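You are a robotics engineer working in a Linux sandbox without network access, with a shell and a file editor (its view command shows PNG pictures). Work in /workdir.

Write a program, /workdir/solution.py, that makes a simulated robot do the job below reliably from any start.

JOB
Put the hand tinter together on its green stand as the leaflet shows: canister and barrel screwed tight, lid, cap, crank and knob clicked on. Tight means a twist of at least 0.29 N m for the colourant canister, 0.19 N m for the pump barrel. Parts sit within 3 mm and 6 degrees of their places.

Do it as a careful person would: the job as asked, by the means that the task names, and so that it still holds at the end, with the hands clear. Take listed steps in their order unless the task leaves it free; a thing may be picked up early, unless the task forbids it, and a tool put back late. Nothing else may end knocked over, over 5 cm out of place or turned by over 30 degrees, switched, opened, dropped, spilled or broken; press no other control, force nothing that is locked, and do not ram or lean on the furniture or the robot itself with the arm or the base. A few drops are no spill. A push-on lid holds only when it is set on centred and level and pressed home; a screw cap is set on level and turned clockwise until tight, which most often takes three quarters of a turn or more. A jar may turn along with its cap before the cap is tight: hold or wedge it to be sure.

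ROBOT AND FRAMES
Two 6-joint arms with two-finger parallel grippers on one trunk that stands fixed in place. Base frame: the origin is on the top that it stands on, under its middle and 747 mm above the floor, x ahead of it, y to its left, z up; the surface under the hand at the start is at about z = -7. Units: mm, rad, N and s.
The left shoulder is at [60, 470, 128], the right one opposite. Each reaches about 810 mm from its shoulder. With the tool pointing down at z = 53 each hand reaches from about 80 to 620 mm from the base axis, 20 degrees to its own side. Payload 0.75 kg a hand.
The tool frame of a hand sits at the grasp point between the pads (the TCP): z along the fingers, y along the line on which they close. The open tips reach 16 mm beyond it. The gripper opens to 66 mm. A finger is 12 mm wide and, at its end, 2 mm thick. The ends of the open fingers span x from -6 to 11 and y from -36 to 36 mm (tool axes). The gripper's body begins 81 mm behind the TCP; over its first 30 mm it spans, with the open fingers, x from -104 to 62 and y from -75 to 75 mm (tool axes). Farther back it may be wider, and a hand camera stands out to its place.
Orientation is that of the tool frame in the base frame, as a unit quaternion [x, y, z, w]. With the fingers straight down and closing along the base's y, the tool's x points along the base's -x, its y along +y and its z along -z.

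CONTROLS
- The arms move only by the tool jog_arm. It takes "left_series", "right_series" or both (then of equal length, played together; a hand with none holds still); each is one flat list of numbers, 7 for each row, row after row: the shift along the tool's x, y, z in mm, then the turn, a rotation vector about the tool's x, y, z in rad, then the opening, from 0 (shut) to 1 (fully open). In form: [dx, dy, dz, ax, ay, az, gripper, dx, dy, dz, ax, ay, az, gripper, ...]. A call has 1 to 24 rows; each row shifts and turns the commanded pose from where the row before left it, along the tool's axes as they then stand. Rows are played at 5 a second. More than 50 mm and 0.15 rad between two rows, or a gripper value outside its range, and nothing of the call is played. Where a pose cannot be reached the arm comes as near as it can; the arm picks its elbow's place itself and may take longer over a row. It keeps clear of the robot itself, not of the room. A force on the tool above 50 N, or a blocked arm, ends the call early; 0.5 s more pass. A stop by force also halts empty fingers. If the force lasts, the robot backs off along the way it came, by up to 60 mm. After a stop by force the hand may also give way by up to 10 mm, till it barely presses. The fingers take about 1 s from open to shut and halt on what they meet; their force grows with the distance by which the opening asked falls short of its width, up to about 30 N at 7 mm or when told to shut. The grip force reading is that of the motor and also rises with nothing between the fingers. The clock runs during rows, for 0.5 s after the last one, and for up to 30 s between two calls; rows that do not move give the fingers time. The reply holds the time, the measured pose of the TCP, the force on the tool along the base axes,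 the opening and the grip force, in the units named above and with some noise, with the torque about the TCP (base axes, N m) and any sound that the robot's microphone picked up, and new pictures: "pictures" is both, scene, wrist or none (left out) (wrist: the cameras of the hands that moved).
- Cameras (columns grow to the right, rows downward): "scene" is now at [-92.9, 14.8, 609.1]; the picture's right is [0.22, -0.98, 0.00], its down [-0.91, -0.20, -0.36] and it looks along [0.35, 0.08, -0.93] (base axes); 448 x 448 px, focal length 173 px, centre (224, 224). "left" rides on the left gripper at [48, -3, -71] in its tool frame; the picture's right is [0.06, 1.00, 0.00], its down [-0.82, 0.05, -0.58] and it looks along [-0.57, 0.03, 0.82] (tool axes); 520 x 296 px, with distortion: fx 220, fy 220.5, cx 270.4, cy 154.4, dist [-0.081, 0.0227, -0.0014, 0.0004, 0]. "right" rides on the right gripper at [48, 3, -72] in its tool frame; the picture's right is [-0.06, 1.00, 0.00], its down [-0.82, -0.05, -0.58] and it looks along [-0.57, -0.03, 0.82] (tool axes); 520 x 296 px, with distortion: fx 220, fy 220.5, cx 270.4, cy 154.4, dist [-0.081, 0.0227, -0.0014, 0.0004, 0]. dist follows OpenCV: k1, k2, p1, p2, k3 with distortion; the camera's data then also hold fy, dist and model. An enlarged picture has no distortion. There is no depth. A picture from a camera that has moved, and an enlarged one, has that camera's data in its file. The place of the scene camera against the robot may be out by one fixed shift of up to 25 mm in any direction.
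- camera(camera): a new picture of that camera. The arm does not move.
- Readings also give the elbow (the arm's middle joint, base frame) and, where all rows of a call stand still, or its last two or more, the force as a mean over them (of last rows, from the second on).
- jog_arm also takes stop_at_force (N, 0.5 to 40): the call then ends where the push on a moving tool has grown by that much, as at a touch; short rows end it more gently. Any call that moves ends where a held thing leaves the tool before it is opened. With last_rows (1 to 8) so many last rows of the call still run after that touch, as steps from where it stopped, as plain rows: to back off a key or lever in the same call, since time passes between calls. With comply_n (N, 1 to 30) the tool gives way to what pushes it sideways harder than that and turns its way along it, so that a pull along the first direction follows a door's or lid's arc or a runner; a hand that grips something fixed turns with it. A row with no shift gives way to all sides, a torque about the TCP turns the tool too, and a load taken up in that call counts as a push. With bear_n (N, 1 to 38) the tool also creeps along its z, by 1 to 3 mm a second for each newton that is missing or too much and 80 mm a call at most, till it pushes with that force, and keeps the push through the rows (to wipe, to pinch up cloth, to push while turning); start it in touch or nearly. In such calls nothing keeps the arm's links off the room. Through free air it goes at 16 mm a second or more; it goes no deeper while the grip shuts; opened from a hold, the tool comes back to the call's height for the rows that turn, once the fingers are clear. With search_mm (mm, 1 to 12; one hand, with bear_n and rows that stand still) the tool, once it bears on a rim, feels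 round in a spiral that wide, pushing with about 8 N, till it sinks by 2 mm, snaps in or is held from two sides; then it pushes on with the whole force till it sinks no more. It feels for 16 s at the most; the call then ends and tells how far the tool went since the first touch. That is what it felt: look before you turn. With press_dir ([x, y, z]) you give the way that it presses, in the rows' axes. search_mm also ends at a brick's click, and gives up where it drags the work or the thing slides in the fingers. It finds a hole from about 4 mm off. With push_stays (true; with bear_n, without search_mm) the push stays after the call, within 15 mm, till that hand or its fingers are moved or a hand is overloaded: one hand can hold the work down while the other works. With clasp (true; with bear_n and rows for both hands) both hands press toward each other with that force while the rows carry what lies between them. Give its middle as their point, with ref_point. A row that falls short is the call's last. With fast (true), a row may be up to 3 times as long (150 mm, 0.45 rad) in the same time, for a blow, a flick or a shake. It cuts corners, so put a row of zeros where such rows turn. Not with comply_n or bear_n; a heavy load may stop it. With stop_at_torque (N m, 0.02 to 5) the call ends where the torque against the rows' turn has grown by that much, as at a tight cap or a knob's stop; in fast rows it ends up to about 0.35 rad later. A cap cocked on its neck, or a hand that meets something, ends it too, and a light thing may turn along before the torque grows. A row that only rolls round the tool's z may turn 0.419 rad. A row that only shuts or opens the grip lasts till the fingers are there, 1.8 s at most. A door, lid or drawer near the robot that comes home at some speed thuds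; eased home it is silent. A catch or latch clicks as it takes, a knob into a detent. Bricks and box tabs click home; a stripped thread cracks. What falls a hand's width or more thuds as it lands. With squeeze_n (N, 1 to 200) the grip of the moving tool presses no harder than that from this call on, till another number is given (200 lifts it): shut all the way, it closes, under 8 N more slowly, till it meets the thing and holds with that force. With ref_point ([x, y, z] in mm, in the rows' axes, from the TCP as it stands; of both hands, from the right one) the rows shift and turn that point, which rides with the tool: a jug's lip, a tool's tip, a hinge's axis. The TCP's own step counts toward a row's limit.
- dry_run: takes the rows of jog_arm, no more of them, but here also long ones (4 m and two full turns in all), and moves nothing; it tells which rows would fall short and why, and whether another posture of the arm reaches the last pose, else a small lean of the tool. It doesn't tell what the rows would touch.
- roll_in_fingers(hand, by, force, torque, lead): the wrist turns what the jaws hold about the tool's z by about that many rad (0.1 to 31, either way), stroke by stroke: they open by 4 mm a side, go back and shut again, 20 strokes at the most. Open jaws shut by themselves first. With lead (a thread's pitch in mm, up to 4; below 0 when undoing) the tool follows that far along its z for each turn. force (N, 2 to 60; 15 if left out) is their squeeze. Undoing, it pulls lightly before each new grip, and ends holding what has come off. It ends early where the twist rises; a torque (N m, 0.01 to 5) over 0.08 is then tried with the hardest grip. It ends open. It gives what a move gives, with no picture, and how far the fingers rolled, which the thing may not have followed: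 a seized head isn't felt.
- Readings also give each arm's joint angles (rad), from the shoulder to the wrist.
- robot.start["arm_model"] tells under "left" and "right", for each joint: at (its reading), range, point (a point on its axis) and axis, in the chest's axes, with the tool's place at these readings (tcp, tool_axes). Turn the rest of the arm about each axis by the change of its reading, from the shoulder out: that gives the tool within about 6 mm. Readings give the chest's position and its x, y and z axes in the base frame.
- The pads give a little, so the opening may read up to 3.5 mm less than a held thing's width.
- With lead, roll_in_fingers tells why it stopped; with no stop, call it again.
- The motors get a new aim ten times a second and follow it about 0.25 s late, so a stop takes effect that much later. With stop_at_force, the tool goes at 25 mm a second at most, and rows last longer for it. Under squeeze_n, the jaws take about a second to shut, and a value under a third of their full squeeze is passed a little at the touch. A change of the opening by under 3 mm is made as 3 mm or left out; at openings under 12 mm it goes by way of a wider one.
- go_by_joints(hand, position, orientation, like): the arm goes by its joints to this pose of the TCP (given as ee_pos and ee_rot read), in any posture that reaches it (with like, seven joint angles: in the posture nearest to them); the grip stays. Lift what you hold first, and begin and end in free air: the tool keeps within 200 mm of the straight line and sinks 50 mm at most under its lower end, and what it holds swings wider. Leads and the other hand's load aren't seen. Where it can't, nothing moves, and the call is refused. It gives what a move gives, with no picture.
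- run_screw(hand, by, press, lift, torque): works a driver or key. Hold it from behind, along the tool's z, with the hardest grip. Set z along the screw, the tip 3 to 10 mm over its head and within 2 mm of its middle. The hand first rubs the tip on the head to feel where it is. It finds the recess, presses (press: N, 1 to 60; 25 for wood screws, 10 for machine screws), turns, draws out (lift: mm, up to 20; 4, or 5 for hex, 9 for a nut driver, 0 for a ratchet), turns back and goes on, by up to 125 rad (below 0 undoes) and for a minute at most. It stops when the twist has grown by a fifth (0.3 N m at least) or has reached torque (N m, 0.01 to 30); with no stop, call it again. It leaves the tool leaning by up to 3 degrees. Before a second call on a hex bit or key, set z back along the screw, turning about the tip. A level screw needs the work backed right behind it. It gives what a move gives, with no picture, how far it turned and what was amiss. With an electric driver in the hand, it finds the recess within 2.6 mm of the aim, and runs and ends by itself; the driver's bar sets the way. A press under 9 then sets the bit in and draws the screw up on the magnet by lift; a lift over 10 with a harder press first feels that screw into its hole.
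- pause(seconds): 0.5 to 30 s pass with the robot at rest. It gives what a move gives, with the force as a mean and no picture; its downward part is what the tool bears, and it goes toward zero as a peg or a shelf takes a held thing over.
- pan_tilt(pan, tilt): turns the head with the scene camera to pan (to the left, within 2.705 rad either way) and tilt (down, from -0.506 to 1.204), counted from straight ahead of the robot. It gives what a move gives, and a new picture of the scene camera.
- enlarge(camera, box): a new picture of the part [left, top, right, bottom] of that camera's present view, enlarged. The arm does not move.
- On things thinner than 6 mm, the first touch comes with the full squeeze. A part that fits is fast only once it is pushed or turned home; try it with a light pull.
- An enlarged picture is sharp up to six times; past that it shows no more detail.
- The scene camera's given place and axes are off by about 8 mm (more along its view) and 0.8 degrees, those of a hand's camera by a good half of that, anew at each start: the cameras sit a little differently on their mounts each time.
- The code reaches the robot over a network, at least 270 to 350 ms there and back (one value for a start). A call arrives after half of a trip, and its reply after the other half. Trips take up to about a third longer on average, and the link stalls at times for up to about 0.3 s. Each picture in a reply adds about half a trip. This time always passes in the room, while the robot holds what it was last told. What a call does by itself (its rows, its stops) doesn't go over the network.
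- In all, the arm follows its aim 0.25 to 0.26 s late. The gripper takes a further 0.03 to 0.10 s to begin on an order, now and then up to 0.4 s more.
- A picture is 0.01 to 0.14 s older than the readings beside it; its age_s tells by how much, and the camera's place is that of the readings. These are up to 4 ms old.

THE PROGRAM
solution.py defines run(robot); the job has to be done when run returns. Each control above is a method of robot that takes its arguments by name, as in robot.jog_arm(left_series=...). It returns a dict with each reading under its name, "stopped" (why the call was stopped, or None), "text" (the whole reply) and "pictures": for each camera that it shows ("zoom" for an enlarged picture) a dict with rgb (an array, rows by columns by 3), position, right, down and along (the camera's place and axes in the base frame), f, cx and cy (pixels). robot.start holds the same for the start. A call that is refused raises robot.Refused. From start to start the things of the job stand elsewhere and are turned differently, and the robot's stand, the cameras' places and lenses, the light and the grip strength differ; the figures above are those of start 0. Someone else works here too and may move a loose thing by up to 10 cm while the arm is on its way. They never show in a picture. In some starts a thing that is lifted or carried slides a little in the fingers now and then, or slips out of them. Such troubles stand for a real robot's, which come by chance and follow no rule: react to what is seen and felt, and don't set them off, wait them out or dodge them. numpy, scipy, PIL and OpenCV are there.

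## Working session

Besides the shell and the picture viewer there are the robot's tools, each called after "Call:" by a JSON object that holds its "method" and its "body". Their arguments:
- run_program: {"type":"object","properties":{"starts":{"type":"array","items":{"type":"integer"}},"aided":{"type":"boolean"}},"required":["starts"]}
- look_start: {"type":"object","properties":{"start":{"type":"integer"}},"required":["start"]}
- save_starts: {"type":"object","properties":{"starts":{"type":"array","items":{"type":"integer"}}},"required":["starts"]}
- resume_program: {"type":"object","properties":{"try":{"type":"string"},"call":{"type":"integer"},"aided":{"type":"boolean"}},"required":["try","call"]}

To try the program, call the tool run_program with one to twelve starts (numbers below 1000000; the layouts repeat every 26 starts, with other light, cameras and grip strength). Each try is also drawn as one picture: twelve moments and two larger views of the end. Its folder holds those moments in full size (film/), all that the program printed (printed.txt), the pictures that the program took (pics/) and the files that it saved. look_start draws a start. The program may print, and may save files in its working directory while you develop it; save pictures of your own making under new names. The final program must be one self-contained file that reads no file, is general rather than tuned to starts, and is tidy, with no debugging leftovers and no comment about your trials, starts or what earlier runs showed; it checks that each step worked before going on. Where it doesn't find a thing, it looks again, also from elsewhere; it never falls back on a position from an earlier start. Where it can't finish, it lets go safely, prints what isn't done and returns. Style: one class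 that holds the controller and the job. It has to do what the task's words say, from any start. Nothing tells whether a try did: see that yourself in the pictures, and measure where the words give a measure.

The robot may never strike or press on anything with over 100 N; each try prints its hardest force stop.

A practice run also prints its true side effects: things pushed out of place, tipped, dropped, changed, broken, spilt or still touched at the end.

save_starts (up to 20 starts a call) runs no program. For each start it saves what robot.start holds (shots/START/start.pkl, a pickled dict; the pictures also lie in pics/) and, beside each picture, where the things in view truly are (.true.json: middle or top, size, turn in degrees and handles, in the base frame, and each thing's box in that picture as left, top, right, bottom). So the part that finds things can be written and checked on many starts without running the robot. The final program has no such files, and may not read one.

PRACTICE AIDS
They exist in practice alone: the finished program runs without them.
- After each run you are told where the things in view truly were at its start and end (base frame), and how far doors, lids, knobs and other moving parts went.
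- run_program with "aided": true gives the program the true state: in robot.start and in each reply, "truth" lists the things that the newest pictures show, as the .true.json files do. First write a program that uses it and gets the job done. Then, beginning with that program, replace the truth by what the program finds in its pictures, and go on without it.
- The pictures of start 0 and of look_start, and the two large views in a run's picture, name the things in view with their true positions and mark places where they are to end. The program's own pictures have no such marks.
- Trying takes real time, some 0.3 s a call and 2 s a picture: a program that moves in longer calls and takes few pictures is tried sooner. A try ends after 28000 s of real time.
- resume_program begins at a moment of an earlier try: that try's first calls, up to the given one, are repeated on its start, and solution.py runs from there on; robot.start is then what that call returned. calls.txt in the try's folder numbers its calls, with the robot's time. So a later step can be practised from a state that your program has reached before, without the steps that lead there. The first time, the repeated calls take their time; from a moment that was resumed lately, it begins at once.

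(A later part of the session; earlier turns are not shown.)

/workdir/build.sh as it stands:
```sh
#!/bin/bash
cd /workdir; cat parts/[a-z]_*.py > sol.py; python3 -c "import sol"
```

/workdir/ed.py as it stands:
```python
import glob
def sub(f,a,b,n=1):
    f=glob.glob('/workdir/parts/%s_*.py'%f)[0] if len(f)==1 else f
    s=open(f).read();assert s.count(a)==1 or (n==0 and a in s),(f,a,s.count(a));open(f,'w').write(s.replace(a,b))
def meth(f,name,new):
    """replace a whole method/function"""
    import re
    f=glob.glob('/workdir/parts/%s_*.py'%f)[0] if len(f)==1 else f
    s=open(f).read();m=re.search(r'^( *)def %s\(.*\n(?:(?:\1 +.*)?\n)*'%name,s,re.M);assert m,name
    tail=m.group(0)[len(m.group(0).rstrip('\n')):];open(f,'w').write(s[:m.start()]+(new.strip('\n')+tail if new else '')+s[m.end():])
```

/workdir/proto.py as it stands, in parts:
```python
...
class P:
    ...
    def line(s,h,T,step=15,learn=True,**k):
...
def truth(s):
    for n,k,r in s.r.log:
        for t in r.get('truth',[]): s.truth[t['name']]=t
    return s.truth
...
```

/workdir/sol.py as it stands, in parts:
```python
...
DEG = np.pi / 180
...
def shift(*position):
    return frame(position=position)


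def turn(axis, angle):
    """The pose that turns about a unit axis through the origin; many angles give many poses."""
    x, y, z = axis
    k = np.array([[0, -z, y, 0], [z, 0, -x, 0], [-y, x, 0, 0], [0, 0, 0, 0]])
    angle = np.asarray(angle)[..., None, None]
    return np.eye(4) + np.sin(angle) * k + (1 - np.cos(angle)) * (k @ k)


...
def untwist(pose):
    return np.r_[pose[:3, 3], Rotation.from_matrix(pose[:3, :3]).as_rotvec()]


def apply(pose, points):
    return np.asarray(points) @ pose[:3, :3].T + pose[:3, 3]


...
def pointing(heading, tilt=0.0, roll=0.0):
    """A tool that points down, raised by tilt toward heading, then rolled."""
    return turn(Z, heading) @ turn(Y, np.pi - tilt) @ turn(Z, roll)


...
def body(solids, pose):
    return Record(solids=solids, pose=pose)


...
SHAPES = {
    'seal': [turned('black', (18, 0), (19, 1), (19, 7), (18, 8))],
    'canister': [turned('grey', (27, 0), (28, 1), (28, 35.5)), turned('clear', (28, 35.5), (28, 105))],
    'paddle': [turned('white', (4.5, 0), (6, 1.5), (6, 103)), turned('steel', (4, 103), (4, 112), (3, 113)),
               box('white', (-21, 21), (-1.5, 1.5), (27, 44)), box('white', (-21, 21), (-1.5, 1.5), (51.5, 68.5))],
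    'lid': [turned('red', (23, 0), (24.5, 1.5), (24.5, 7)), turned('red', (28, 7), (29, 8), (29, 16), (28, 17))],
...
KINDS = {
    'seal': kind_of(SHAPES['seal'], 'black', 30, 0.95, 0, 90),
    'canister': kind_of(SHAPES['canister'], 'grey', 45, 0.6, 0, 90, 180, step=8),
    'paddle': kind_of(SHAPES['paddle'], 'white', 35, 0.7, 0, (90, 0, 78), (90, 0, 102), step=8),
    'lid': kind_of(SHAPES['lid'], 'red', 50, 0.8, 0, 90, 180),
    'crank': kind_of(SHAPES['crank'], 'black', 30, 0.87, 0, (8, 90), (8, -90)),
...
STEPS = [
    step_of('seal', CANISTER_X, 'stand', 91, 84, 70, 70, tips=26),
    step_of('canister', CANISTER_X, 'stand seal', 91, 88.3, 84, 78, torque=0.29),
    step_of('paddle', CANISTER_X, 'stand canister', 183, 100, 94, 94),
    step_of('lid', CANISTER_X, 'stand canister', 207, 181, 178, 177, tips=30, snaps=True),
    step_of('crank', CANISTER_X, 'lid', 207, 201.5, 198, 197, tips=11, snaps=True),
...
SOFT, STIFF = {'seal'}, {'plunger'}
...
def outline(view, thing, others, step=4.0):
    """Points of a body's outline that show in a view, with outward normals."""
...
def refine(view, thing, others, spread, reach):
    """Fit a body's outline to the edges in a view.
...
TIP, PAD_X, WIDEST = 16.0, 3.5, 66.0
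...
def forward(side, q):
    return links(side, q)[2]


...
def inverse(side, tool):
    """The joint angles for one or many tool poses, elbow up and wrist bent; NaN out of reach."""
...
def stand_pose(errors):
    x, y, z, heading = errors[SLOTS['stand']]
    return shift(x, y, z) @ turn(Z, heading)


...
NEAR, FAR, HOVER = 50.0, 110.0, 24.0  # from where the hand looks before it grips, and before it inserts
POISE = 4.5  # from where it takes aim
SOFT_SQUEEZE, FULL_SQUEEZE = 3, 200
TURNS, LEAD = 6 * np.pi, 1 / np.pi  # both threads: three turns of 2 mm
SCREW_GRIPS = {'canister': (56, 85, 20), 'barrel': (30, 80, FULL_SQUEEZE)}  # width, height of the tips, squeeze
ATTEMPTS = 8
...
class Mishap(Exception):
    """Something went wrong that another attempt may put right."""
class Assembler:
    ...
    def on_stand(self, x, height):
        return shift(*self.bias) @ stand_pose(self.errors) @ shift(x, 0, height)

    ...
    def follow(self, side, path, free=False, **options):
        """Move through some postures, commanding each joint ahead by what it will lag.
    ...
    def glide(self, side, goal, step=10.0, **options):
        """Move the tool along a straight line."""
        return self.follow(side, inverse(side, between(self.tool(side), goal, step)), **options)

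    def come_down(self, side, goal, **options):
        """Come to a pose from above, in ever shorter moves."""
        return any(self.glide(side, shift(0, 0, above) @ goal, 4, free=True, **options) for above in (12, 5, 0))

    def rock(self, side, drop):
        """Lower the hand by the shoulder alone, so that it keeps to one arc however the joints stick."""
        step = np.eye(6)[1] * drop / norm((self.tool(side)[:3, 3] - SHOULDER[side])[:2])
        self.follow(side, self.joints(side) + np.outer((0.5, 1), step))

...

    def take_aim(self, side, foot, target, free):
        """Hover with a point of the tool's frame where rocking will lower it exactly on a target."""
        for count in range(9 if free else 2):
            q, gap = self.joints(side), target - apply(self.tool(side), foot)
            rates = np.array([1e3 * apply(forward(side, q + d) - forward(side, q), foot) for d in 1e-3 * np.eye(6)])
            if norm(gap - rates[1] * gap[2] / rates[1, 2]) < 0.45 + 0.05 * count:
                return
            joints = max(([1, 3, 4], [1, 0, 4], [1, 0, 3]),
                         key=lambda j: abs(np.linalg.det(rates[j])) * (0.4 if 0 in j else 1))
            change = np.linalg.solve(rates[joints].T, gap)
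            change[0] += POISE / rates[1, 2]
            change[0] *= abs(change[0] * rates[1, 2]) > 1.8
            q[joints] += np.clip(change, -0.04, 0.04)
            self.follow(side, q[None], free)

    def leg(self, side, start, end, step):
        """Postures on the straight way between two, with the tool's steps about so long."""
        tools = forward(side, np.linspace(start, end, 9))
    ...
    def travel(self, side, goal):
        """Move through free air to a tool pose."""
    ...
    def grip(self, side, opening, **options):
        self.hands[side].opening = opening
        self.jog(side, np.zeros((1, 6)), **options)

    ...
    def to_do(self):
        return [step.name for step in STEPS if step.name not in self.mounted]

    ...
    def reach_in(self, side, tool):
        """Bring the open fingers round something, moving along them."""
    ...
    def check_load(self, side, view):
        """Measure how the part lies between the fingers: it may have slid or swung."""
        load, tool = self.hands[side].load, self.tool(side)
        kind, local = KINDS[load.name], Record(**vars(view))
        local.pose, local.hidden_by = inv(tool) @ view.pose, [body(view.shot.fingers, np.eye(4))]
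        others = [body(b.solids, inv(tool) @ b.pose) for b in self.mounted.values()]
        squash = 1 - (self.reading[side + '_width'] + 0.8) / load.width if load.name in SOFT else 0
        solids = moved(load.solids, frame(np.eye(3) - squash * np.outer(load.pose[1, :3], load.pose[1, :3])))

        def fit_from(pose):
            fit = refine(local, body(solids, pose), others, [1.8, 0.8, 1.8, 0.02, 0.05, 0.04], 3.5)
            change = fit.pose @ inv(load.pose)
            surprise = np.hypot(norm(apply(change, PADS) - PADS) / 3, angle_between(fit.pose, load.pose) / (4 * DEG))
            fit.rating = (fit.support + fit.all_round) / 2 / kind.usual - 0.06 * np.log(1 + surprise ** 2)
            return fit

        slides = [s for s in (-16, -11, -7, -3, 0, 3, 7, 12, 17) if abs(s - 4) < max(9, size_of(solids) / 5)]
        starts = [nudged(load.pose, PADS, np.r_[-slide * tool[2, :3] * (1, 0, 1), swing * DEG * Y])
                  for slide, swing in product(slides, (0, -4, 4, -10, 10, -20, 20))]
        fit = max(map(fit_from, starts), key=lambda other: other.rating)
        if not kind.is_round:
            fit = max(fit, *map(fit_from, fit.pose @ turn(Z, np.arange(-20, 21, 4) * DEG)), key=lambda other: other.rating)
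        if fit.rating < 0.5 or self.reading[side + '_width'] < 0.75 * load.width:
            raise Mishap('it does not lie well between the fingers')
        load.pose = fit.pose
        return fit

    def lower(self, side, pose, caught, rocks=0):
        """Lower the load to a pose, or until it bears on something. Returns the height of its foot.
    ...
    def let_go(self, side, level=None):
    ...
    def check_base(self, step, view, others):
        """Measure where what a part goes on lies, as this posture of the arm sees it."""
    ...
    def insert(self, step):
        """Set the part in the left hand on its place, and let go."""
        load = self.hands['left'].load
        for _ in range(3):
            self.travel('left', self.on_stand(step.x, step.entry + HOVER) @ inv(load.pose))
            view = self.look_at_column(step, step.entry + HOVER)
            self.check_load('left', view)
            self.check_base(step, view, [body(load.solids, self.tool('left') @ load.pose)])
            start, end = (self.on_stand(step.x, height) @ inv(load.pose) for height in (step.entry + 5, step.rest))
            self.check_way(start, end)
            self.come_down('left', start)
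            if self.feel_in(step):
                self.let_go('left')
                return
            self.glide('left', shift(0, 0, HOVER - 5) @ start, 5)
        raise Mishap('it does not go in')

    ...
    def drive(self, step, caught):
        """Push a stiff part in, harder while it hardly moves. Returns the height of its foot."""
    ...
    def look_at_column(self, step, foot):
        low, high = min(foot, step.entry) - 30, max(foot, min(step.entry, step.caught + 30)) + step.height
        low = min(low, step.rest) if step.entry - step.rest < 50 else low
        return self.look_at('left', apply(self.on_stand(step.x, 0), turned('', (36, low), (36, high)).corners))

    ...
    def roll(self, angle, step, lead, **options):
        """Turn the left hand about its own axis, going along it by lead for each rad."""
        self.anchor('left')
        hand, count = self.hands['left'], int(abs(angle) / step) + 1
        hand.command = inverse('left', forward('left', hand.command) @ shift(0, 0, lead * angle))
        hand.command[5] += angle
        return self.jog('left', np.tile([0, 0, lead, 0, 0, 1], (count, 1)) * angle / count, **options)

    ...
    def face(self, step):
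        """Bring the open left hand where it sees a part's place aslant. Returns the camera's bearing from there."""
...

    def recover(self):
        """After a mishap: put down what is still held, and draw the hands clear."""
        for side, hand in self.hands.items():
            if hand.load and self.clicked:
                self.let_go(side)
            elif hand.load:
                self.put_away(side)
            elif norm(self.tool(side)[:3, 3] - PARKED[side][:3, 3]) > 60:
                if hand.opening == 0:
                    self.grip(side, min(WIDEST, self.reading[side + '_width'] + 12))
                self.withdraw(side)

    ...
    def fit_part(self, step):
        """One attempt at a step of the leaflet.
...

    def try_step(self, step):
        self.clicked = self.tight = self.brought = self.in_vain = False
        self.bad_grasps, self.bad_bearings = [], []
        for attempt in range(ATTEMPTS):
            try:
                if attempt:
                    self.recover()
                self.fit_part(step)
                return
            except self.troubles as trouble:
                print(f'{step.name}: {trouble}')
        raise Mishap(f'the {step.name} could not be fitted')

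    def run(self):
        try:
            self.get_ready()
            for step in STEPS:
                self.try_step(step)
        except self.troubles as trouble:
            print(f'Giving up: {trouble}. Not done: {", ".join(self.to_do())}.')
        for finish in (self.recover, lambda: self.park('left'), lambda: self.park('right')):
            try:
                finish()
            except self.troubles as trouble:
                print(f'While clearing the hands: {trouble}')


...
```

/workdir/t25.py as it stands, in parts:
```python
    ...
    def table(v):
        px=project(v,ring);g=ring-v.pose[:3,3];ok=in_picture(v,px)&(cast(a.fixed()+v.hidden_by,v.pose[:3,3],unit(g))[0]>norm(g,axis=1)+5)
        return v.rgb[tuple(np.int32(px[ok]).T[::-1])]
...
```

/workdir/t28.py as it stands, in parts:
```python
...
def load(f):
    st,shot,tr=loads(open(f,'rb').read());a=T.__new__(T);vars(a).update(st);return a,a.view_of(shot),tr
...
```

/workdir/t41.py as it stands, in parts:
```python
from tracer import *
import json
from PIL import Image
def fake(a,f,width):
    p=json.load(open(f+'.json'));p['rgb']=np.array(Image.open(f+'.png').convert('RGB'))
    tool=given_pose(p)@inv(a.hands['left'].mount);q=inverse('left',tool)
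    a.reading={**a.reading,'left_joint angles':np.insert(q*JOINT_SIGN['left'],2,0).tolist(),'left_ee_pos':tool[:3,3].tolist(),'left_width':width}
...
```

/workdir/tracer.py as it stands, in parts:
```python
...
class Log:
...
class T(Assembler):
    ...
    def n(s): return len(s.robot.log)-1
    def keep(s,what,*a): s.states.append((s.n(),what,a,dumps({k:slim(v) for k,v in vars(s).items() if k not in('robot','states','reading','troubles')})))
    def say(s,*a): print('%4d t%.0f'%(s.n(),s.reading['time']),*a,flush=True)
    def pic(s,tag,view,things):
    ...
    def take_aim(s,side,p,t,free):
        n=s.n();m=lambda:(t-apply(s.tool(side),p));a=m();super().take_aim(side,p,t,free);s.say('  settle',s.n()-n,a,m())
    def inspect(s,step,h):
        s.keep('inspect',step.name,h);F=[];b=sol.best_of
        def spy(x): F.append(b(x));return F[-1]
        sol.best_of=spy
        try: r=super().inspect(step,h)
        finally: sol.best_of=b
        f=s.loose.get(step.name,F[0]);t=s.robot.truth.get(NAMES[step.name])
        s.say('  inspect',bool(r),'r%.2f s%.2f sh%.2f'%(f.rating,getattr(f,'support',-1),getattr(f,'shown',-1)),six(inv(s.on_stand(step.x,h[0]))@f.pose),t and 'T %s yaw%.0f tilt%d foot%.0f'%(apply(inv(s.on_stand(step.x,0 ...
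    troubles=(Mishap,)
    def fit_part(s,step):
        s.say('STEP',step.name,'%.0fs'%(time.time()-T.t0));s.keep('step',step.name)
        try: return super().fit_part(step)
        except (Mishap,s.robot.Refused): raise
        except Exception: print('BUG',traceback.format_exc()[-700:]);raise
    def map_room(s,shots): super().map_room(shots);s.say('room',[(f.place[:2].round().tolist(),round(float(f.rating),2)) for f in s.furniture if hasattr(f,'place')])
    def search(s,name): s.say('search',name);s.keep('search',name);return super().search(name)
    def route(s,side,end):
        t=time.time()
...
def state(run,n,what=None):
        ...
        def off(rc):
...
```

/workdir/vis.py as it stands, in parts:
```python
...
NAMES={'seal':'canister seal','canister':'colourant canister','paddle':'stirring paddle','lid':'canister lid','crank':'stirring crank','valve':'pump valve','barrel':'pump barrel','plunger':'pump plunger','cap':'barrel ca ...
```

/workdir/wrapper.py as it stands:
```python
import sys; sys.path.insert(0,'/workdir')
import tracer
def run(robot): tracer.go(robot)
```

```bash
cd /workdir && cat > /tmp/e.py <<'E'
from ed import *
meth('f','take_aim','''
    def take_aim(self, side, foot, target, free):
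        """Hover with a point of the tool's frame where rocking will lower it on a target. Returns where it will land."""
        for count in range(10):
            q, gap = self.joints(side), target - apply(self.tool(side), foot)
            rates = np.array([1e3 * apply(forward(side, q + d) - forward(side, q), foot) for d in 1e-3 * np.eye(6)])
            miss = gap - rates[1] * gap[2] / rates[1, 2]
            if norm(miss) < 0.45 + 0.05 * count or count == (9 if free else 2):
                return target - miss
            joints = max(([1, 3, 4], [1, 0, 4], [1, 0, 3]),
                         key=lambda j: abs(np.linalg.det(rates[j])) * (0.4 if 0 in j else 1))
            change = np.linalg.solve(rates[joints].T, gap)
            change[0] += POISE / rates[1, 2]
            change[0] *= abs(change[0] * rates[1, 2]) > 1.8
            q[joints] += np.clip(change, -0.04, 0.04)
            self.follow(side, q[None], free)
''')
sub('f',"POISE = 4.5  # from where it takes aim\n","POISE = 4.5  # from where it takes aim\nAIMS = np.mgrid[-4:4.1:0.25, -4:4.1:0.25, :1].reshape(3, -1).T  # where a hole may be, round where it is seen\n")
sub('h',"""        load = self.hands['left'].load
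        for _ in range(3):
            self.travel('left', self.on_stand(step.x, step.entry + HOVER)""","""        load, untried = self.hands['left'].load, np.ones(len(AIMS))
        for _ in range(3):
            self.travel('left', self.on_stand(step.x, step.entry + HOVER)""")
sub('h',"""            if self.feel_in(step):
                self.let_go('left')
                return
""","""            if self.feel_in(step, untried):
                self.let_go('left')
                return
            untried **= 0.3
""")
meth('h','feel_in','''
    def feel_in(self, step, untried):
        """Lower the load on its place. Where it stands on a rim, lift it and try the next likeliest spot.

        Tells whether it may be let go: it is caught, or else so far down that it cannot fall off.
        """
        entry, caught = self.on_stand(step.x, step.entry)[:3, 3], self.on_stand(step.x, step.caught)[2, 3]
        reached, depth = entry[2], step.caught - 5 if step.name in STIFF else step.rest - 2
        for count in range(6):
            aim = AIMS[np.argmax(untried / (1 + (norm(AIMS, axis=1) / 2) ** 2))]
            foot = self.hands['left'].load.pose[:3, 3]
            landing = self.take_aim('left', foot, np.r_[entry[:2], reached] + aim, free=reached > entry[2] - 2.5)
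            reached = self.lower('left', shift(*aim) @ self.on_stand(step.x, depth), caught, rocks=3)
            if step.name in STIFF:
                reached = self.drive(step, caught)
            if reached < caught or self.clicked or (count == 5 and reached < entry[2] - 20):
                return True
            for tried, sure in ((landing, 0.85), (apply(self.tool('left'), foot), 0.5)):
                untried *= 1 - sure * np.exp(-(norm((entry + AIMS - tried)[:, :2], axis=1) / 1.1) ** 4)
            self.rock('left', -POISE)
        return False
''')
sub('h',"""            fit.rating = (fit.support + fit.all_round) / 2 / kind.usual - 0.06 * np.log(1 + surprise ** 2)
            return fit

""","""            fit.rating = (fit.support + fit.all_round) / 2 / kind.usual - 0.06 * np.log(1 + surprise ** 2)
            return fit

        def merit(fit):  # a fit must not gain by hiding a handle behind a finger
            return fit.rating + (0 if kind.is_round else fit.shown * fit.support)

""")
sub('h',"fit = max(map(fit_from, starts), key=lambda other: other.rating)","fit = max(map(fit_from, starts), key=merit)")
sub('h',"np.arange(-20, 21, 4) * DEG)), key=lambda other: other.rating)","np.arange(-20, 21, 4) * DEG)), key=merit)")
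sub('h',"""    def recover(self):
""",'''    def heading(self, step):
        """How far a mounted part is turned out of line. Unless that is plainly little, three views are asked."""
        kind, seen, self.bad_bearings = KINDS[step.name], [], []
        others = [b for name, b in self.mounted.items() if name != step.name]
        ways = turn(Z, np.arange(-90, 90, 10) * DEG)
        while len(self.bad_bearings) < 5 and len(seen) < 3 and not (seen and abs(seen[0]) < 2.5 * DEG):
            self.bad_bearings.append(self.face(step))
            view = self.look_at_column(step, step.home)
            self.check_base(step, view, [])
            place = self.on_stand(step.x, step.home)
            fit = max((refine(view, body(kind.solids, pose), others, [1, 1, 2, 0.02, 0.02, 0.15], 3.5)
                       for pose in place @ ways), key=lambda other: other.all_round * other.shown)
            if fit.all_round > 0.62 * kind.usual:
                seen.append(untwist(inv(place) @ fit.pose)[5])
        return np.median(seen or 0)

    def line_up(self):
        """Turn the crank by its hub, and with it the paddle, until both lie along the stand."""
        paddle, crank = (step for step in STEPS if not KINDS[step.name].is_round)
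        for _ in range(4):
            headings = np.array([self.heading(paddle), self.heading(crank)])
            if abs(headings).max() < 3.5 * DEG or abs(headings.mean()) < DEG:
                break
            hub = self.on_stand(crank.x, crank.home + 8 + TIP)
            tools = hub @ turn(Z, np.array([0, np.pi])) @ pointing(0) @ shift(-PAD_X, 0, 0)
            tool = tools[abs(inverse('left', tools)[:, 5]).argmin()]
            self.grip('left', 34)
            self.travel('left', shift(0, 0, NEAR) @ tool)
            self.reach_in('left', tool)
            self.grip('left', 0, squeeze_n=FULL_SQUEEZE)
            self.roll(headings.mean() + np.sign(headings.mean()) * 0.5 * DEG, 0.05, 0)
            self.grip('left', 34)
            self.glide('left', shift(0, 0, NEAR) @ self.tool('left'))
        if abs(headings).max() > 6 * DEG:
            print('Not done: the crank and the paddle are not both in line with the stand.')

    def recover(self):
''')
meth('h','try_step','''
    def try_step(self, step):
        self.clicked = self.tight = self.brought = self.in_vain = False
        self.bad_grasps, self.bad_bearings = [], []
        self.persist(f'fitting the {step.name}', lambda: self.fit_part(step))

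    def persist(self, what, action):
        """Do something, and after a mishap try it again."""
        for attempt in range(ATTEMPTS):
            try:
                if attempt:
                    self.recover()
                return action()
            except self.troubles as trouble:
                print(f'While {what}: {trouble}')
        raise Mishap(f'{what} failed')
''')
sub('h',"""                self.try_step(step)
        except self.troubles as trouble:
            print(f'Giving up: {trouble}. Not done: {", ".join(self.to_do())}.')
""","""                self.try_step(step)
            self.persist('lining up the crank', self.line_up)
        except self.troubles as trouble:
            print(f'Giving up: {trouble}. Not done: {", ".join([*self.to_do(), "lining up the crank"])}.')
""")
sub('/workdir/tracer.py',"""super().take_aim(side,p,t,free);s.say('  settle',s.n()-n,a,m())""","""r=super().take_aim(side,p,t,free);s.say('  settle',s.n()-n,a,m(),'land',apply(inv(s.on_stand(0,0)),r)[:2]);return r""")
sub('/workdir/tracer.py',"""    troubles=(Mishap,)
""","""    troubles=(Mishap,);rolls=[]
    def heading(s,step):
        s.keep('heading',step.name);h=super().heading(step);t=s.robot.truth.get(NAMES[step.name])
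        s.say('HEADING',step.name,'%.1f'%(h/DEG),'views',len(s.bad_bearings),t and 'T %.0f foot %.0f'%((t['yaw']-s.errors[33]/DEG+180)%360-180,t['foot_top_z'][0]-s.table.height) or '')
        s.pic('heading',s.v,[body(SHAPES[step.name],s.on_stand(step.x,step.home)@turn(Z,h))]);return h
""")
E
./py /tmp/e.py && ./build.sh && grep -n -A4 'def to_do' sol.py && ./py t41.py && ./py t40.py '059*' '060*' '062*' | awk '{print $3,$5,$7}' | tr '\n' ';'
```

```text
1340:    def to_do(self):
1341-        return [step.name for step in STEPS if step.name not in self.mounted]
1342-
1343-    def racked(self, name):
1344-        level = self.loose[name].level
647 [ 3.2  0.1 17.1] [ 0.2 -0.9  0.5] [ 0.9  0.  -0.3]
 390 t727   load r0.83 sh0.81 [-0.4  0.5  3.6] [-3.4  1.1  1.9]
 390 t727   base s0.93 sh0.33 [-1.8 -1.7  0.7]
697 [ 1.4  1.2 16.9] [ 0.2 -0.8  0.5] [ 0.9  0.  -0.4]
 390 t727   load r0.92 sh0.81 [-0.5  0.7  3.8] [-1.  -1.5 -0.2]
 390 t727   base s0.88 sh0.31 [-1.8 -1.6  0.4]
743 [ 4.  -0.2 16.3] [ 0.2 -0.8  0.5] [ 0.9  0.  -0.4]
 390 t727   load r0.84 sh0.83 [-0.2  0.5  4. ] [-3.5  3.6  0. ]
 390 t727   base s0.87 sh0.32 [-2.  -1.4  0.6]
816 [ 2.2 -0.9 18.9] [-0.  1.  0.] [ 0.3  0.  -1. ]
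 390 t727   load r0.85 sh0.63 [-0.3  0.4  1.2] [-0.3 -2.5  1.6]
 390 t727   base s0.91 sh0.64 [-1.2 -1.6  1.5]
crank 0.0 -0.1;crank 0.3 1.3;crank 1.0 0.6;crank 0.9 0.2;crank -0.9 -1.5;crank 1.8 1.2;crank 1.7 3.5;crank -0.5 -0.2;crank 1.2 -1.3;crank 0.5 0.2;crank 1.4 1.1;crank 1.4 1.6;crank 1.7 1.7;crank -1.1 -0.4;crank -0.6 2.0;crank 0.2 2.9;crank -0.7 0.3;crank 0.4 1.1;crank 1.0 2.5;crank 1.3 1.8;crank 1.1 1.2;crank 0.3 1.1;crank 3.1 1.3;crank 1.3 0.1;crank 0.6 0.8;crank -0.6 0.8;crank 0.9 0.9;crank 1.5 5.0;crank -0.2 -0.0;crank 0.3 0.9;crank -1.7 -0.8;crank 0.0 -0.2;crank 0.2 0.0;crank -1.8 -0.2;crank -0.0 0.8;crank 0.1 -0.2;crank 1.2 1.1;crank 4.2 3.1;crank 1.4 0.1;crank -0.2 0.1;crank -3.1 -0.7;paddle 0.6 -0.7;paddle 0.1 0.4;paddle 0.0 -0.3;paddle 1.2 1.3;paddle 0.1 0.0;paddle -0.5 0.0;paddle 0.7 0.2;paddle -1.9 -1.2;paddle 0.6 -0.6;paddle 0.1 0.2;paddle 0.7 1.1;paddle -0.7 -0.4;paddle -1.3 -0.4;paddle 0.3 0.2;paddle 0.5 0.6;paddle -0.2 -0.3;paddle -0.6 -0.7;paddle 0.5 0.1;paddle 0.6 0.3;paddle -0.4 -0.5;paddle -0.1 -0.1;paddle -0.8 -0.9;paddle -0.1 0.6;paddle -0.4 0.3;paddle -0.3 -0.6;paddle -1.7 -0.1;paddle -1.9 -1.0;
```

```bash
cd /workdir && cat > /tmp/e.py <<'E'
from ed import *
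sub('h',"""            return fit.rating + (0 if kind.is_round else fit.shown * fit.support)
""","""            return fit.rating + min(fit.shown, least_shown)
""")
sub('h',"""load.pose[1, :3], load.pose[1, :3])))
""","""load.pose[1, :3], load.pose[1, :3])))
        least_shown = 0 if kind.is_round else 0.9 * outline(local, body(solids, load.pose), others).shown
""")
E
./py /tmp/e.py && ./build.sh && ./py t41.py | tail -2 && ./py t40.py '059*' '060*' '062*' | awk '{print $3,$5,$7}' | tr '\n' ';'; cat smoke.py; ./py smoke.py 060_start134 x | tail -5
```

```text
 390 t727   load r0.85 sh0.63 [-0.3  0.4  1.2] [-0.3 -2.5  1.6]
 390 t727   base s0.91 sh0.64 [-1.2 -1.6  1.5]
crank 0.0 -0.1;crank 0.3 1.2;crank 1.0 0.6;crank 0.9 0.2;crank -0.9 -1.5;crank 1.8 1.2;crank 1.7 1.3;crank -0.5 -0.2;crank 1.2 -1.3;crank 0.5 0.2;crank 1.4 1.1;crank 1.4 1.6;crank 1.7 1.6;crank -1.1 -0.4;crank -0.6 2.0;crank 0.2 0.6;crank -0.7 0.3;crank 0.4 1.1;crank 1.0 2.5;crank 1.3 1.8;crank 1.1 1.2;crank 0.3 1.1;crank 3.1 1.3;crank 1.3 0.1;crank 0.6 0.8;crank -0.6 0.8;crank 0.9 0.9;crank 1.5 1.8;crank -0.2 -0.0;crank 0.3 0.9;crank -1.7 -0.8;crank 0.0 -0.2;crank 0.2 0.1;crank -1.8 -0.5;crank -0.0 0.6;crank 0.1 -0.2;crank 1.2 1.1;crank 4.2 3.1;crank 1.4 0.1;crank -0.2 0.1;crank -3.1 -0.7;paddle 0.6 -0.7;paddle 0.1 0.4;paddle 0.0 -0.1;paddle 1.2 1.3;paddle 0.1 0.1;paddle -0.5 -0.0;paddle 0.7 0.2;paddle -1.9 -1.2;paddle 0.6 -0.6;paddle 0.1 0.2;paddle 0.7 1.1;paddle -0.7 -0.4;paddle -1.3 -0.4;paddle 0.3 0.2;paddle 0.5 0.6;paddle -0.2 -0.3;paddle -0.6 -0.7;paddle 0.5 0.1;paddle 0.6 0.3;paddle -0.4 -0.4;paddle -0.1 -0.1;paddle -0.8 -0.9;paddle -0.1 0.6;paddle -0.4 0.3;paddle -0.3 0.1;paddle -1.7 -0.1;paddle -1.9 -1.0;# replay a logged run step by step through the present code; reports only crashes
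from tracer import *
import io,contextlib
run=sys.argv[1]
S=pickle.load(open(f'runs/{run}/states.pkl','rb'))
def attempt(tag,f,a):
    b=io.StringIO();n=a.n()
    try:
        with contextlib.redirect_stdout(b): f()
        r='done'
    except End: r='diverged'
    except Mishap as e: r='mishap %s'%e
    print(tag,n,'->',a.n(),r,end=' | ',flush=True)
if len(sys.argv)<3:
    a=T(Log(Replay(run)));T.t0=0;T.out='/tmp/o';os.makedirs(T.out,exist_ok=True);attempt('ready',a.get_ready,a)
for n,what,args,_ in S:
    if what=='step':
        a,_=at(run,n,'step');attempt(args[0],lambda:a.fit_part([s for s in STEPS if s.name==args[0]][0]),a)
seal 66 -> 109 done | canister 109 -> 181 done | paddle 181 -> 236 done | lid 236 -> 287 done | crank 287 -> 375 done | valve 375 -> 417 done | barrel 417 -> 703 done | plunger 703 -> 743 done | cap 743 -> 799 done | collar 799 -> 854 done | knob 854 -> 903 done | 
```

```bash
cd /workdir && cat > solution.py <<'E'
import sys; sys.path.insert(0,'/workdir')
import tracer,sol
from tracer import *
def twist_it(a,angle):
    st=STEPS[4]
    tools=np.array([a.on_stand(st.x,st.home+7+TIP)@turn(Z,k)@pointing(0)@shift(-PAD_X,0,0) for k in(0,np.pi)])
    tool=tools[np.argmin(abs(inverse('left',tools)[:,5]))]
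    a.grip('left',34);a.travel('left',shift(0,0,45)@tool);a.come_down('left',tool);a.grip('left',0,squeeze_n=200)
    a.roll(angle,.05,0);a.grip('left',34);a.glide('left',shift(0,0,45)@a.tool('left'))
def run(robot):
    L=Log(robot);T.t0=time.time();rd=L.pause(seconds=.5)
    a=T.__new__(T);st,args=state('062_start5001',448,'inspect');vars(a).update(st,robot=L,reading=rd,states=[]);a.loose.pop('crank',None)
    for ang in(0,.1,-.13,.35):
        if ang: twist_it(a,ang)
        print('TWIST',ang);a.line_up()
E
sed -n 446,450p runs/062_start5001/calls.txt
```

```text
446 828.8 s jog_arm
447 832.8 s jog_arm
448 833.2 s enlarge
```

Call:
{"method": "resume_program", "body": {"try": "062_start5001", "call": 448, "aided": true}}

```text
start 5001: the program crashed; ended at 835 s after 1 calls; force stops 0; side effects: none; picture: runs/063_start5001/film.png
truly, at the start (base frame, mm): canister seal middle [367.0, 266.0, -5.0], turned 7.0 degrees; stirring paddle middle [352.0, -5.0, 52.0], turned -92.0 degrees; pump valve middle [404.0, 202.0, 3.0], turned 74.0 degrees; pump plunger middle [350.0, -70.0, 48.0], turned -92.0 degrees; dose collar middle [76.0, -70.0, -2.0], turned -143.0 degrees; colourant canister middle [107.0, 180.0, 19.0], turned 91.0 degrees; canister lid middle [142.0, 308.0, 0.0], turned -145.0 degrees; stirring crank middle [348.0, 159.0, 0.0], turned -154.0 degrees; pump barrel middle [438.0, -118.0, 8.0], turned 105.0 degrees; barrel cap middle [257.0, -195.0, 0.0], turned 94.0 degrees; plunger knob middle [422.0, 47.0, 4.0], turned -147.0 degrees; leaflet middle [622.0, 65.0, 124.0], turned -91.0 degrees; teal t-shirt middle [359.0, -401.0, 23.0], its own corners (two of the hem, then the upper outer ends) [[279.0, -404.0, -7.0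], [352.0, -397.0, -8.0], [405.0, -501.0, -8.0], [306.0, -323.0, -8.0]], the middle of its top edge [442.0, -426.0, -4.0], 20% lying open
truly, at the end (base frame, mm): canister seal middle [257.0, 192.0, 65.0], turned -17.0 degrees; stirring paddle middle [257.0, 192.0, 143.0], turned -89.0 degrees; pump valve middle [404.0, 202.0, 3.0], turned 74.0 degrees; pump plunger middle [350.0, -70.0, 48.0], turned -92.0 degrees; dose collar middle [76.0, -70.0, -2.0], turned -143.0 degrees; colourant canister middle [257.0, 193.0, 122.0], turned 51.0 degrees; canister lid middle [257.0, 193.0, 177.0], turned -87.0 degrees; stirring crank middle [256.0, 177.0, 202.0], turned -93.0 degrees; pump barrel middle [438.0, -118.0, 8.0], turned 105.0 degrees; barrel cap middle [257.0, -195.0, 0.0], turned 94.0 degrees; plunger knob middle [422.0, 47.0, 4.0], turned -147.0 degrees; teal t-shirt middle [359.0, -401.0, 23.0], its own corners (two of the hem, then the upper outer ends) [[279.0, -404.0, -7.0], [352.0, -397.0, -8.0], [405.0, -501.0, -8.0], [306.0, -323.0, -8.0]], the middle of its top edge [442.0, -426.0, -4.0], 20% lying open; leaflet middle [588.0, -617.0, 124.0], turned -92.0 degrees
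Traceback (most recent call last):
  File "solution.py", line 12, in run
    a=T.__new__(T);st,args=state('062_start5001',448,'inspect');vars(a).update(st,robot=L,reading=rd,states=[]);a.loose.pop('crank',None)
                           ~~~~~^^^^^^^^^^^^^^^^^^^^^^^^^^^^^^^
  File "/workdir/tracer.py", line 124, in state
    S=pickle.load(open(glob.glob(f'/workdir/runs/{run}/states.pkl')[0],'rb'));x=[x for x in S if x[0]==n and what in(None,x[1])][0];return loads(x[3]),x[2]
                                                                                ~~~~~~~~~~~~~~~~~~~~~~~~~~~~~~~~~~~~~~~~~~~~~~~~^^^
IndexError: list index out of range
```

```bash
cd /workdir && cat > /tmp/e.py <<'E'
from ed import *
sub('/workdir/solution.py',"st,args=state('062_start5001',448,'inspect');vars(a).update(st,robot=L,reading=rd,states=[]);a.loose.pop('crank',None)",
"st,args=state('062_start5001',407,'inspect');vars(a).update(st,robot=L,reading=rd,states=[]);a.loose.pop('crank',None)\n    a.mounted['crank']=body(SHAPES['crank'],stand_pose(a.errors)@shift(-40,0,197));a.hands['left'].command=None;a.hands['left'].opening=66")
from tracer import *
print(state('062_start5001',407,'inspect')[0]['mounted'].keys())
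E
./py /tmp/e.py
```

```text
Traceback (most recent call last):
  File "/tmp/e.py", line 5, in <module>
    print(state('062_start5001',407,'inspect')[0]['mounted'].keys())
          ~~~~~^^^^^^^^^^^^^^^^^^^^^^^^^^^^^^^
  File "/workdir/tracer.py", line 124, in state
    S=pickle.load(open(glob.glob(f'/workdir/runs/{run}/states.pkl')[0],'rb'));x=[x for x in S if x[0]==n and what in(None,x[1])][0];return loads(x[3]),x[2]
                                                                                ~~~~~~~~~~~~~~~~~~~~~~~~~~~~~~~~~~~~~~~~~~~~~~~~^^^
IndexError: list index out of range
```

Call:
{"method": "resume_program", "body": {"try": "062_start5001", "call": 448, "aided": true}}

```text
start 5001: the program crashed; ended at 835 s after 1 calls; force stops 0; side effects: none; picture: runs/064_start5001/film.png
truly, at the start (base frame, mm): canister seal middle [367.0, 266.0, -5.0], turned 7.0 degrees; stirring paddle middle [352.0, -5.0, 52.0], turned -92.0 degrees; pump valve middle [404.0, 202.0, 3.0], turned 74.0 degrees; pump plunger middle [350.0, -70.0, 48.0], turned -92.0 degrees; dose collar middle [76.0, -70.0, -2.0], turned -143.0 degrees; colourant canister middle [107.0, 180.0, 19.0], turned 91.0 degrees; canister lid middle [142.0, 308.0, 0.0], turned -145.0 degrees; stirring crank middle [348.0, 159.0, 0.0], turned -154.0 degrees; pump barrel middle [438.0, -118.0, 8.0], turned 105.0 degrees; barrel cap middle [257.0, -195.0, 0.0], turned 94.0 degrees; plunger knob middle [422.0, 47.0, 4.0], turned -147.0 degrees; leaflet middle [622.0, 65.0, 124.0], turned -91.0 degrees; teal t-shirt middle [359.0, -401.0, 23.0], its own corners (two of the hem, then the upper outer ends) [[279.0, -404.0, -7.0], [352.0, -397.0, -8.0], [405.0, -501.0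, -8.0], [306.0, -323.0, -8.0]], the middle of its top edge [442.0, -426.0, -4.0], 20% lying open
truly, at the end (base frame, mm): stirring paddle middle [257.0, 192.0, 143.0], turned -89.0 degrees; pump plunger middle [350.0, -70.0, 48.0], turned -92.0 degrees; dose collar middle [76.0, -70.0, -2.0], turned -143.0 degrees; colourant canister middle [257.0, 193.0, 122.0], turned 51.0 degrees; canister lid middle [257.0, 193.0, 177.0], turned -87.0 degrees; stirring crank middle [256.0, 177.0, 202.0], turned -93.0 degrees; pump barrel middle [438.0, -118.0, 8.0], turned 105.0 degrees; barrel cap middle [257.0, -195.0, 0.0], turned 94.0 degrees; plunger knob middle [422.0, 47.0, 4.0], turned -147.0 degrees; teal t-shirt middle [359.0, -401.0, 23.0], its own corners (two of the hem, then the upper outer ends) [[279.0, -404.0, -7.0], [352.0, -397.0, -8.0], [405.0, -501.0, -8.0], [306.0, -323.0, -8.0]], the middle of its top edge [442.0, -426.0, -4.0], 20% lying open; leaflet middle [588.0, -617.0, 124.0], turned -92.0 degrees
Traceback (most recent call last):
  File "solution.py", line 12, in run
    a=T.__new__(T);st,args=state('062_start5001',407,'inspect');vars(a).update(st,robot=L,reading=rd,states=[]);a.loose.pop('crank',None)
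                           ~~~~~^^^^^^^^^^^^^^^^^^^^^^^^^^^^^^^
  File "/workdir/tracer.py", line 124, in state
    S=pickle.load(open(glob.glob(f'/workdir/runs/{run}/states.pkl')[0],'rb'));x=[x for x in S if x[0]==n and what in(None,x[1])][0];return loads(x[3]),x[2]
                                                                                ~~~~~~~~~~~~~~~~~~~~~~~~~~~~~~~~~~~~~~~~~~~~~~~~^^^
IndexError: list index out of range
```

```bash
cd /workdir && cat > /tmp/e.py <<'E'
from ed import *
from tracer import *
S=pickle.load(open('runs/062_start5001/states.pkl','rb'));print([x[:3] for x in S[-4:]])
sub('/workdir/solution.py',",407,",",%d,"%S[-1][0])
print(state('062_start5001',S[-1][0],'inspect')[0]['mounted'].keys())
E
./py /tmp/e.py
```

```text
[(406, 'inspect', ('crank', (198,))), (422, 'inspect', ('crank', (197,))), (435, 'inspect', ('crank', (197,))), (447, 'inspect', ('crank', (197,)))]
dict_keys(['stand', 'seal', 'canister', 'paddle', 'lid', 'crank'])
```

Call:
{"method": "resume_program", "body": {"try": "062_start5001", "call": 448, "aided": true}}

```text
start 5001: the program ran to its end; ended at 1271 s after 237 calls; force stops 0; side effects: none; picture: runs/065_start5001/film.png
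truly, at the start (base frame, mm): canister seal middle [367.0, 266.0, -5.0], turned 7.0 degrees; stirring paddle middle [352.0, -5.0, 52.0], turned -92.0 degrees; pump valve middle [404.0, 202.0, 3.0], turned 74.0 degrees; pump plunger middle [350.0, -70.0, 48.0], turned -92.0 degrees; dose collar middle [76.0, -70.0, -2.0], turned -143.0 degrees; colourant canister middle [107.0, 180.0, 19.0], turned 91.0 degrees; canister lid middle [142.0, 308.0, 0.0], turned -145.0 degrees; stirring crank middle [348.0, 159.0, 0.0], turned -154.0 degrees; pump barrel middle [438.0, -118.0, 8.0], turned 105.0 degrees; barrel cap middle [257.0, -195.0, 0.0], turned 94.0 degrees; plunger knob middle [422.0, 47.0, 4.0], turned -147.0 degrees; leaflet middle [622.0, 65.0, 124.0], turned -91.0 degrees; teal t-shirt middle [359.0, -401.0, 23.0], its own corners (two of the hem, then the upper outer ends) [[279.0, -404.0, -7.0], [352.0, -397.0, -8.0], [405.0, -501.0, -8.0], [306.0, -323.0, -8.0]], the middle of its top edge [442.0, -426.0, -4.0], 20% lying open
truly, at the end (base frame, mm): stirring paddle middle [257.0, 192.0, 143.0], turned -90.0 degrees; pump plunger middle [350.0, -70.0, 48.0], turned -92.0 degrees; dose collar middle [76.0, -70.0, -2.0], turned -143.0 degrees; colourant canister middle [257.0, 193.0, 122.0], turned 51.0 degrees; canister lid middle [257.0, 193.0, 177.0], turned -87.0 degrees; stirring crank middle [256.0, 177.0, 202.0], turned -94.0 degrees; pump barrel middle [438.0, -118.0, 8.0], turned 105.0 degrees; barrel cap middle [257.0, -195.0, 0.0], turned 94.0 degrees; plunger knob middle [422.0, 47.0, 4.0], turned -147.0 degrees; teal t-shirt middle [359.0, -401.0, 23.0], its own corners (two of the hem, then the upper outer ends) [[279.0, -404.0,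 -7.0], [352.0, -397.0, -8.0], [405.0, -501.0, -8.0], [306.0, -323.0, -8.0]], the middle of its top edge [442.0, -426.0, -4.0], 20% lying open; leaflet middle [622.0, 65.0, 124.0], turned -91.0 degrees; leaflet middle [588.0, -617.0, 124.0], turned -92.0 degrees
HEADING crank -0.8 views 1 T -2 foot 200
TWIST 0.1
  25 t874   base s0.56 sh0.46 [-1.2 -0.2  0. ]
  25 t874 HEADING paddle -0.3 views 1 T -1 foot 98
  28 t878   base s0.58 sh0.79 [-0.2 -1.4  1. ]
  32 t888   base s0.59 sh0.87 [-0.6 -1.7  1.7]
  35 t892   base s0.71 sh0.90 [-0.7 -0.4  1.2]
  35 t892 HEADING crank -4.3 views 3 T -5 foot 200
  52 t921   base s0.37 sh0.59 [0. 0. 0.]
  52 t921 HEADING paddle 2.3 views 1 T 2 foot 98
  55 t926   base s0.58 sh0.79 [-0.2 -1.4  0.9]
  58 t931   base s0.54 sh0.84 [-1.  -0.3  0.1]
  61 t937   base s0.66 sh0.86 [-0.3 -0.7  1.3]
  61 t937 HEADING crank -1.7 views 3 T -2 foot 200
TWIST -0.13
  75 t962   base s0.47 sh0.63 [-0.1  0.6 -0.3]
  80 t972   base s0.55 sh0.47 [-1.  -0.4  0.4]
  85 t985   base s0.52 sh0.66 [ 0.1 -1.1  1.2]
  85 t985 HEADING paddle 12.3 views 3 T 11 foot 98
  88 t990   base s0.79 sh0.89 [-0.6 -0.5  1.5]
  92 t996   base s0.71 sh0.86 [-1.3 -0.2  0.3]
  95 t1001   base s0.64 sh0.82 [-1.  -1.5 -0.4]
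  95 t1001 HEADING crank 7.6 views 3 T 7 foot 200
 111 t1031   base s0.31 sh0.66 [0. 0. 0.]
 111 t1031 HEADING paddle 1.7 views 1 T 2 foot 98
 115 t1037   base s0.66 sh0.88 [-0.6  0.7  0.7]
 115 t1037 HEADING crank -1.1 views 1 T -3 foot 200
TWIST 0.35
 131 t1068   base s0.48 sh0.59 [-0.9 -0.9 -0.5]
 134 t1076   base s0.60 sh0.49 [-0.9 -0.1  0.1]
 140 t1091   base s0.57 sh0.48 [-0.2 -1.2  0.9]
 140 t1091 HEADING paddle -16.1 views 3 T -16 foot 98
 146 t1104   base s0.59 sh0.82 [-1.4  0.8 -0.4]
 150 t1110   base s0.59 sh0.82 [-1.5 -1.  -0.6]
 156 t1123   base s0.65 sh0.87 [-0.5 -0.1  2.2]
 156 t1123 HEADING crank -19.2 views 3 T -20 foot 200
 172 t1152   base s0.55 sh0.46 [-1.1 -0.1  0.3]
 177 t1162   base s0.46 sh0.64 [-0.3  0.3 -0.2]
 180 t1169   base s0.60 sh0.63 [-0.  -1.   0.6]
 180 t1169 HEADING paddle 3.9 views 3 T 3 foot 98
 184 t1175   base s0.85 sh0.90 [-0.1  0.   1.8]
 184 t1175 HEADING crank -0.8 views 1 T -1 foot 200
 200 t1203   base s0.52 sh0.66 [-0.4 -0.7  1.1]
 205 t1213   base s0.47 sh0.62 [-0.5  0.5 -0.4]
 208 t1219   base s0.62 sh0.64 [-1.  -0.2 -0.3]
 208 t1219 HEADING paddle 4.9 views 3 T 4 foot 98
 211 t1224   base s0.51 sh0.81 [-0.9 -1.1  0.8]
 211 t1224 HEADING crank -0.6 views 1 T -1 foot 200
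 228 t1255   base s0.56 sh0.46 [-1.3 -0.2  0.1]
 228 t1255 HEADING paddle 1.7 views 1 T 1 foot 98
 231 t1259   base s0.57 sh0.79 [-0.3 -1.5  1.1]
 234 t1265   base s0.58 sh0.84 [-1.1 -0.3  0.3]
 237 t1270   base s0.76 sh0.89 [-0.2 -0.6  1.9]
 237 t1270 HEADING crank -2.9 views 3 T -3 foot 200
```

```bash
cd /workdir && cat > /tmp/e.py <<'E'
from ed import *
meth('h','line_up','''
    def turn_crank(self, crank, angle):
        """Turn the mounted crank clockwise by its hub. The paddle turns with it."""
        hub = self.on_stand(crank.x, crank.home + 8 + TIP)
        tools = hub @ turn(Z, np.array([0, np.pi])) @ pointing(0) @ shift(-PAD_X, 0, 0)
        tool = tools[abs(inverse('left', tools)[:, 5]).argmin()]
        self.grip('left', 34)
        self.travel('left', shift(0, 0, NEAR) @ tool)
        self.reach_in('left', tool)
        self.grip('left', 0, squeeze_n=FULL_SQUEEZE)
        self.roll(angle, 0.05, 0)
        self.grip('left', 34)
        self.glide('left', shift(0, 0, NEAR) @ self.tool('left'))

    def line_up(self):
        """See that crank and paddle lie along the stand, as in the leaflet."""
        paddle, crank = (step for step in STEPS if not KINDS[step.name].is_round)
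        for count in range(5):
            headings = np.array([self.heading(paddle), self.heading(crank)])
            if abs(headings).max() < 3.5 * DEG or abs(headings.mean()) < DEG or count == 4:
                break
            self.turn_crank(crank, headings.mean())
        if abs(headings).max() > 6 * DEG:
            print('Not done: the crank and the paddle are not both in line with the stand.')
''')
E
./py /tmp/e.py && ./build.sh && ./py smoke.py 060_start134 x | tail -5 && cp wrapper.py solution.py && df -h /workdir | tail -1
```

```text
seal 66 -> 109 done | canister 109 -> 181 done | paddle 181 -> 236 done | lid 236 -> 287 done | crank 287 -> 375 done | valve 375 -> 417 done | barrel 417 -> 703 done | plunger 703 -> 743 done | cap 743 -> 799 done | collar 799 -> 854 done | knob 854 -> 903 done | /dev/vda        252G   14G   68G  17% /
```

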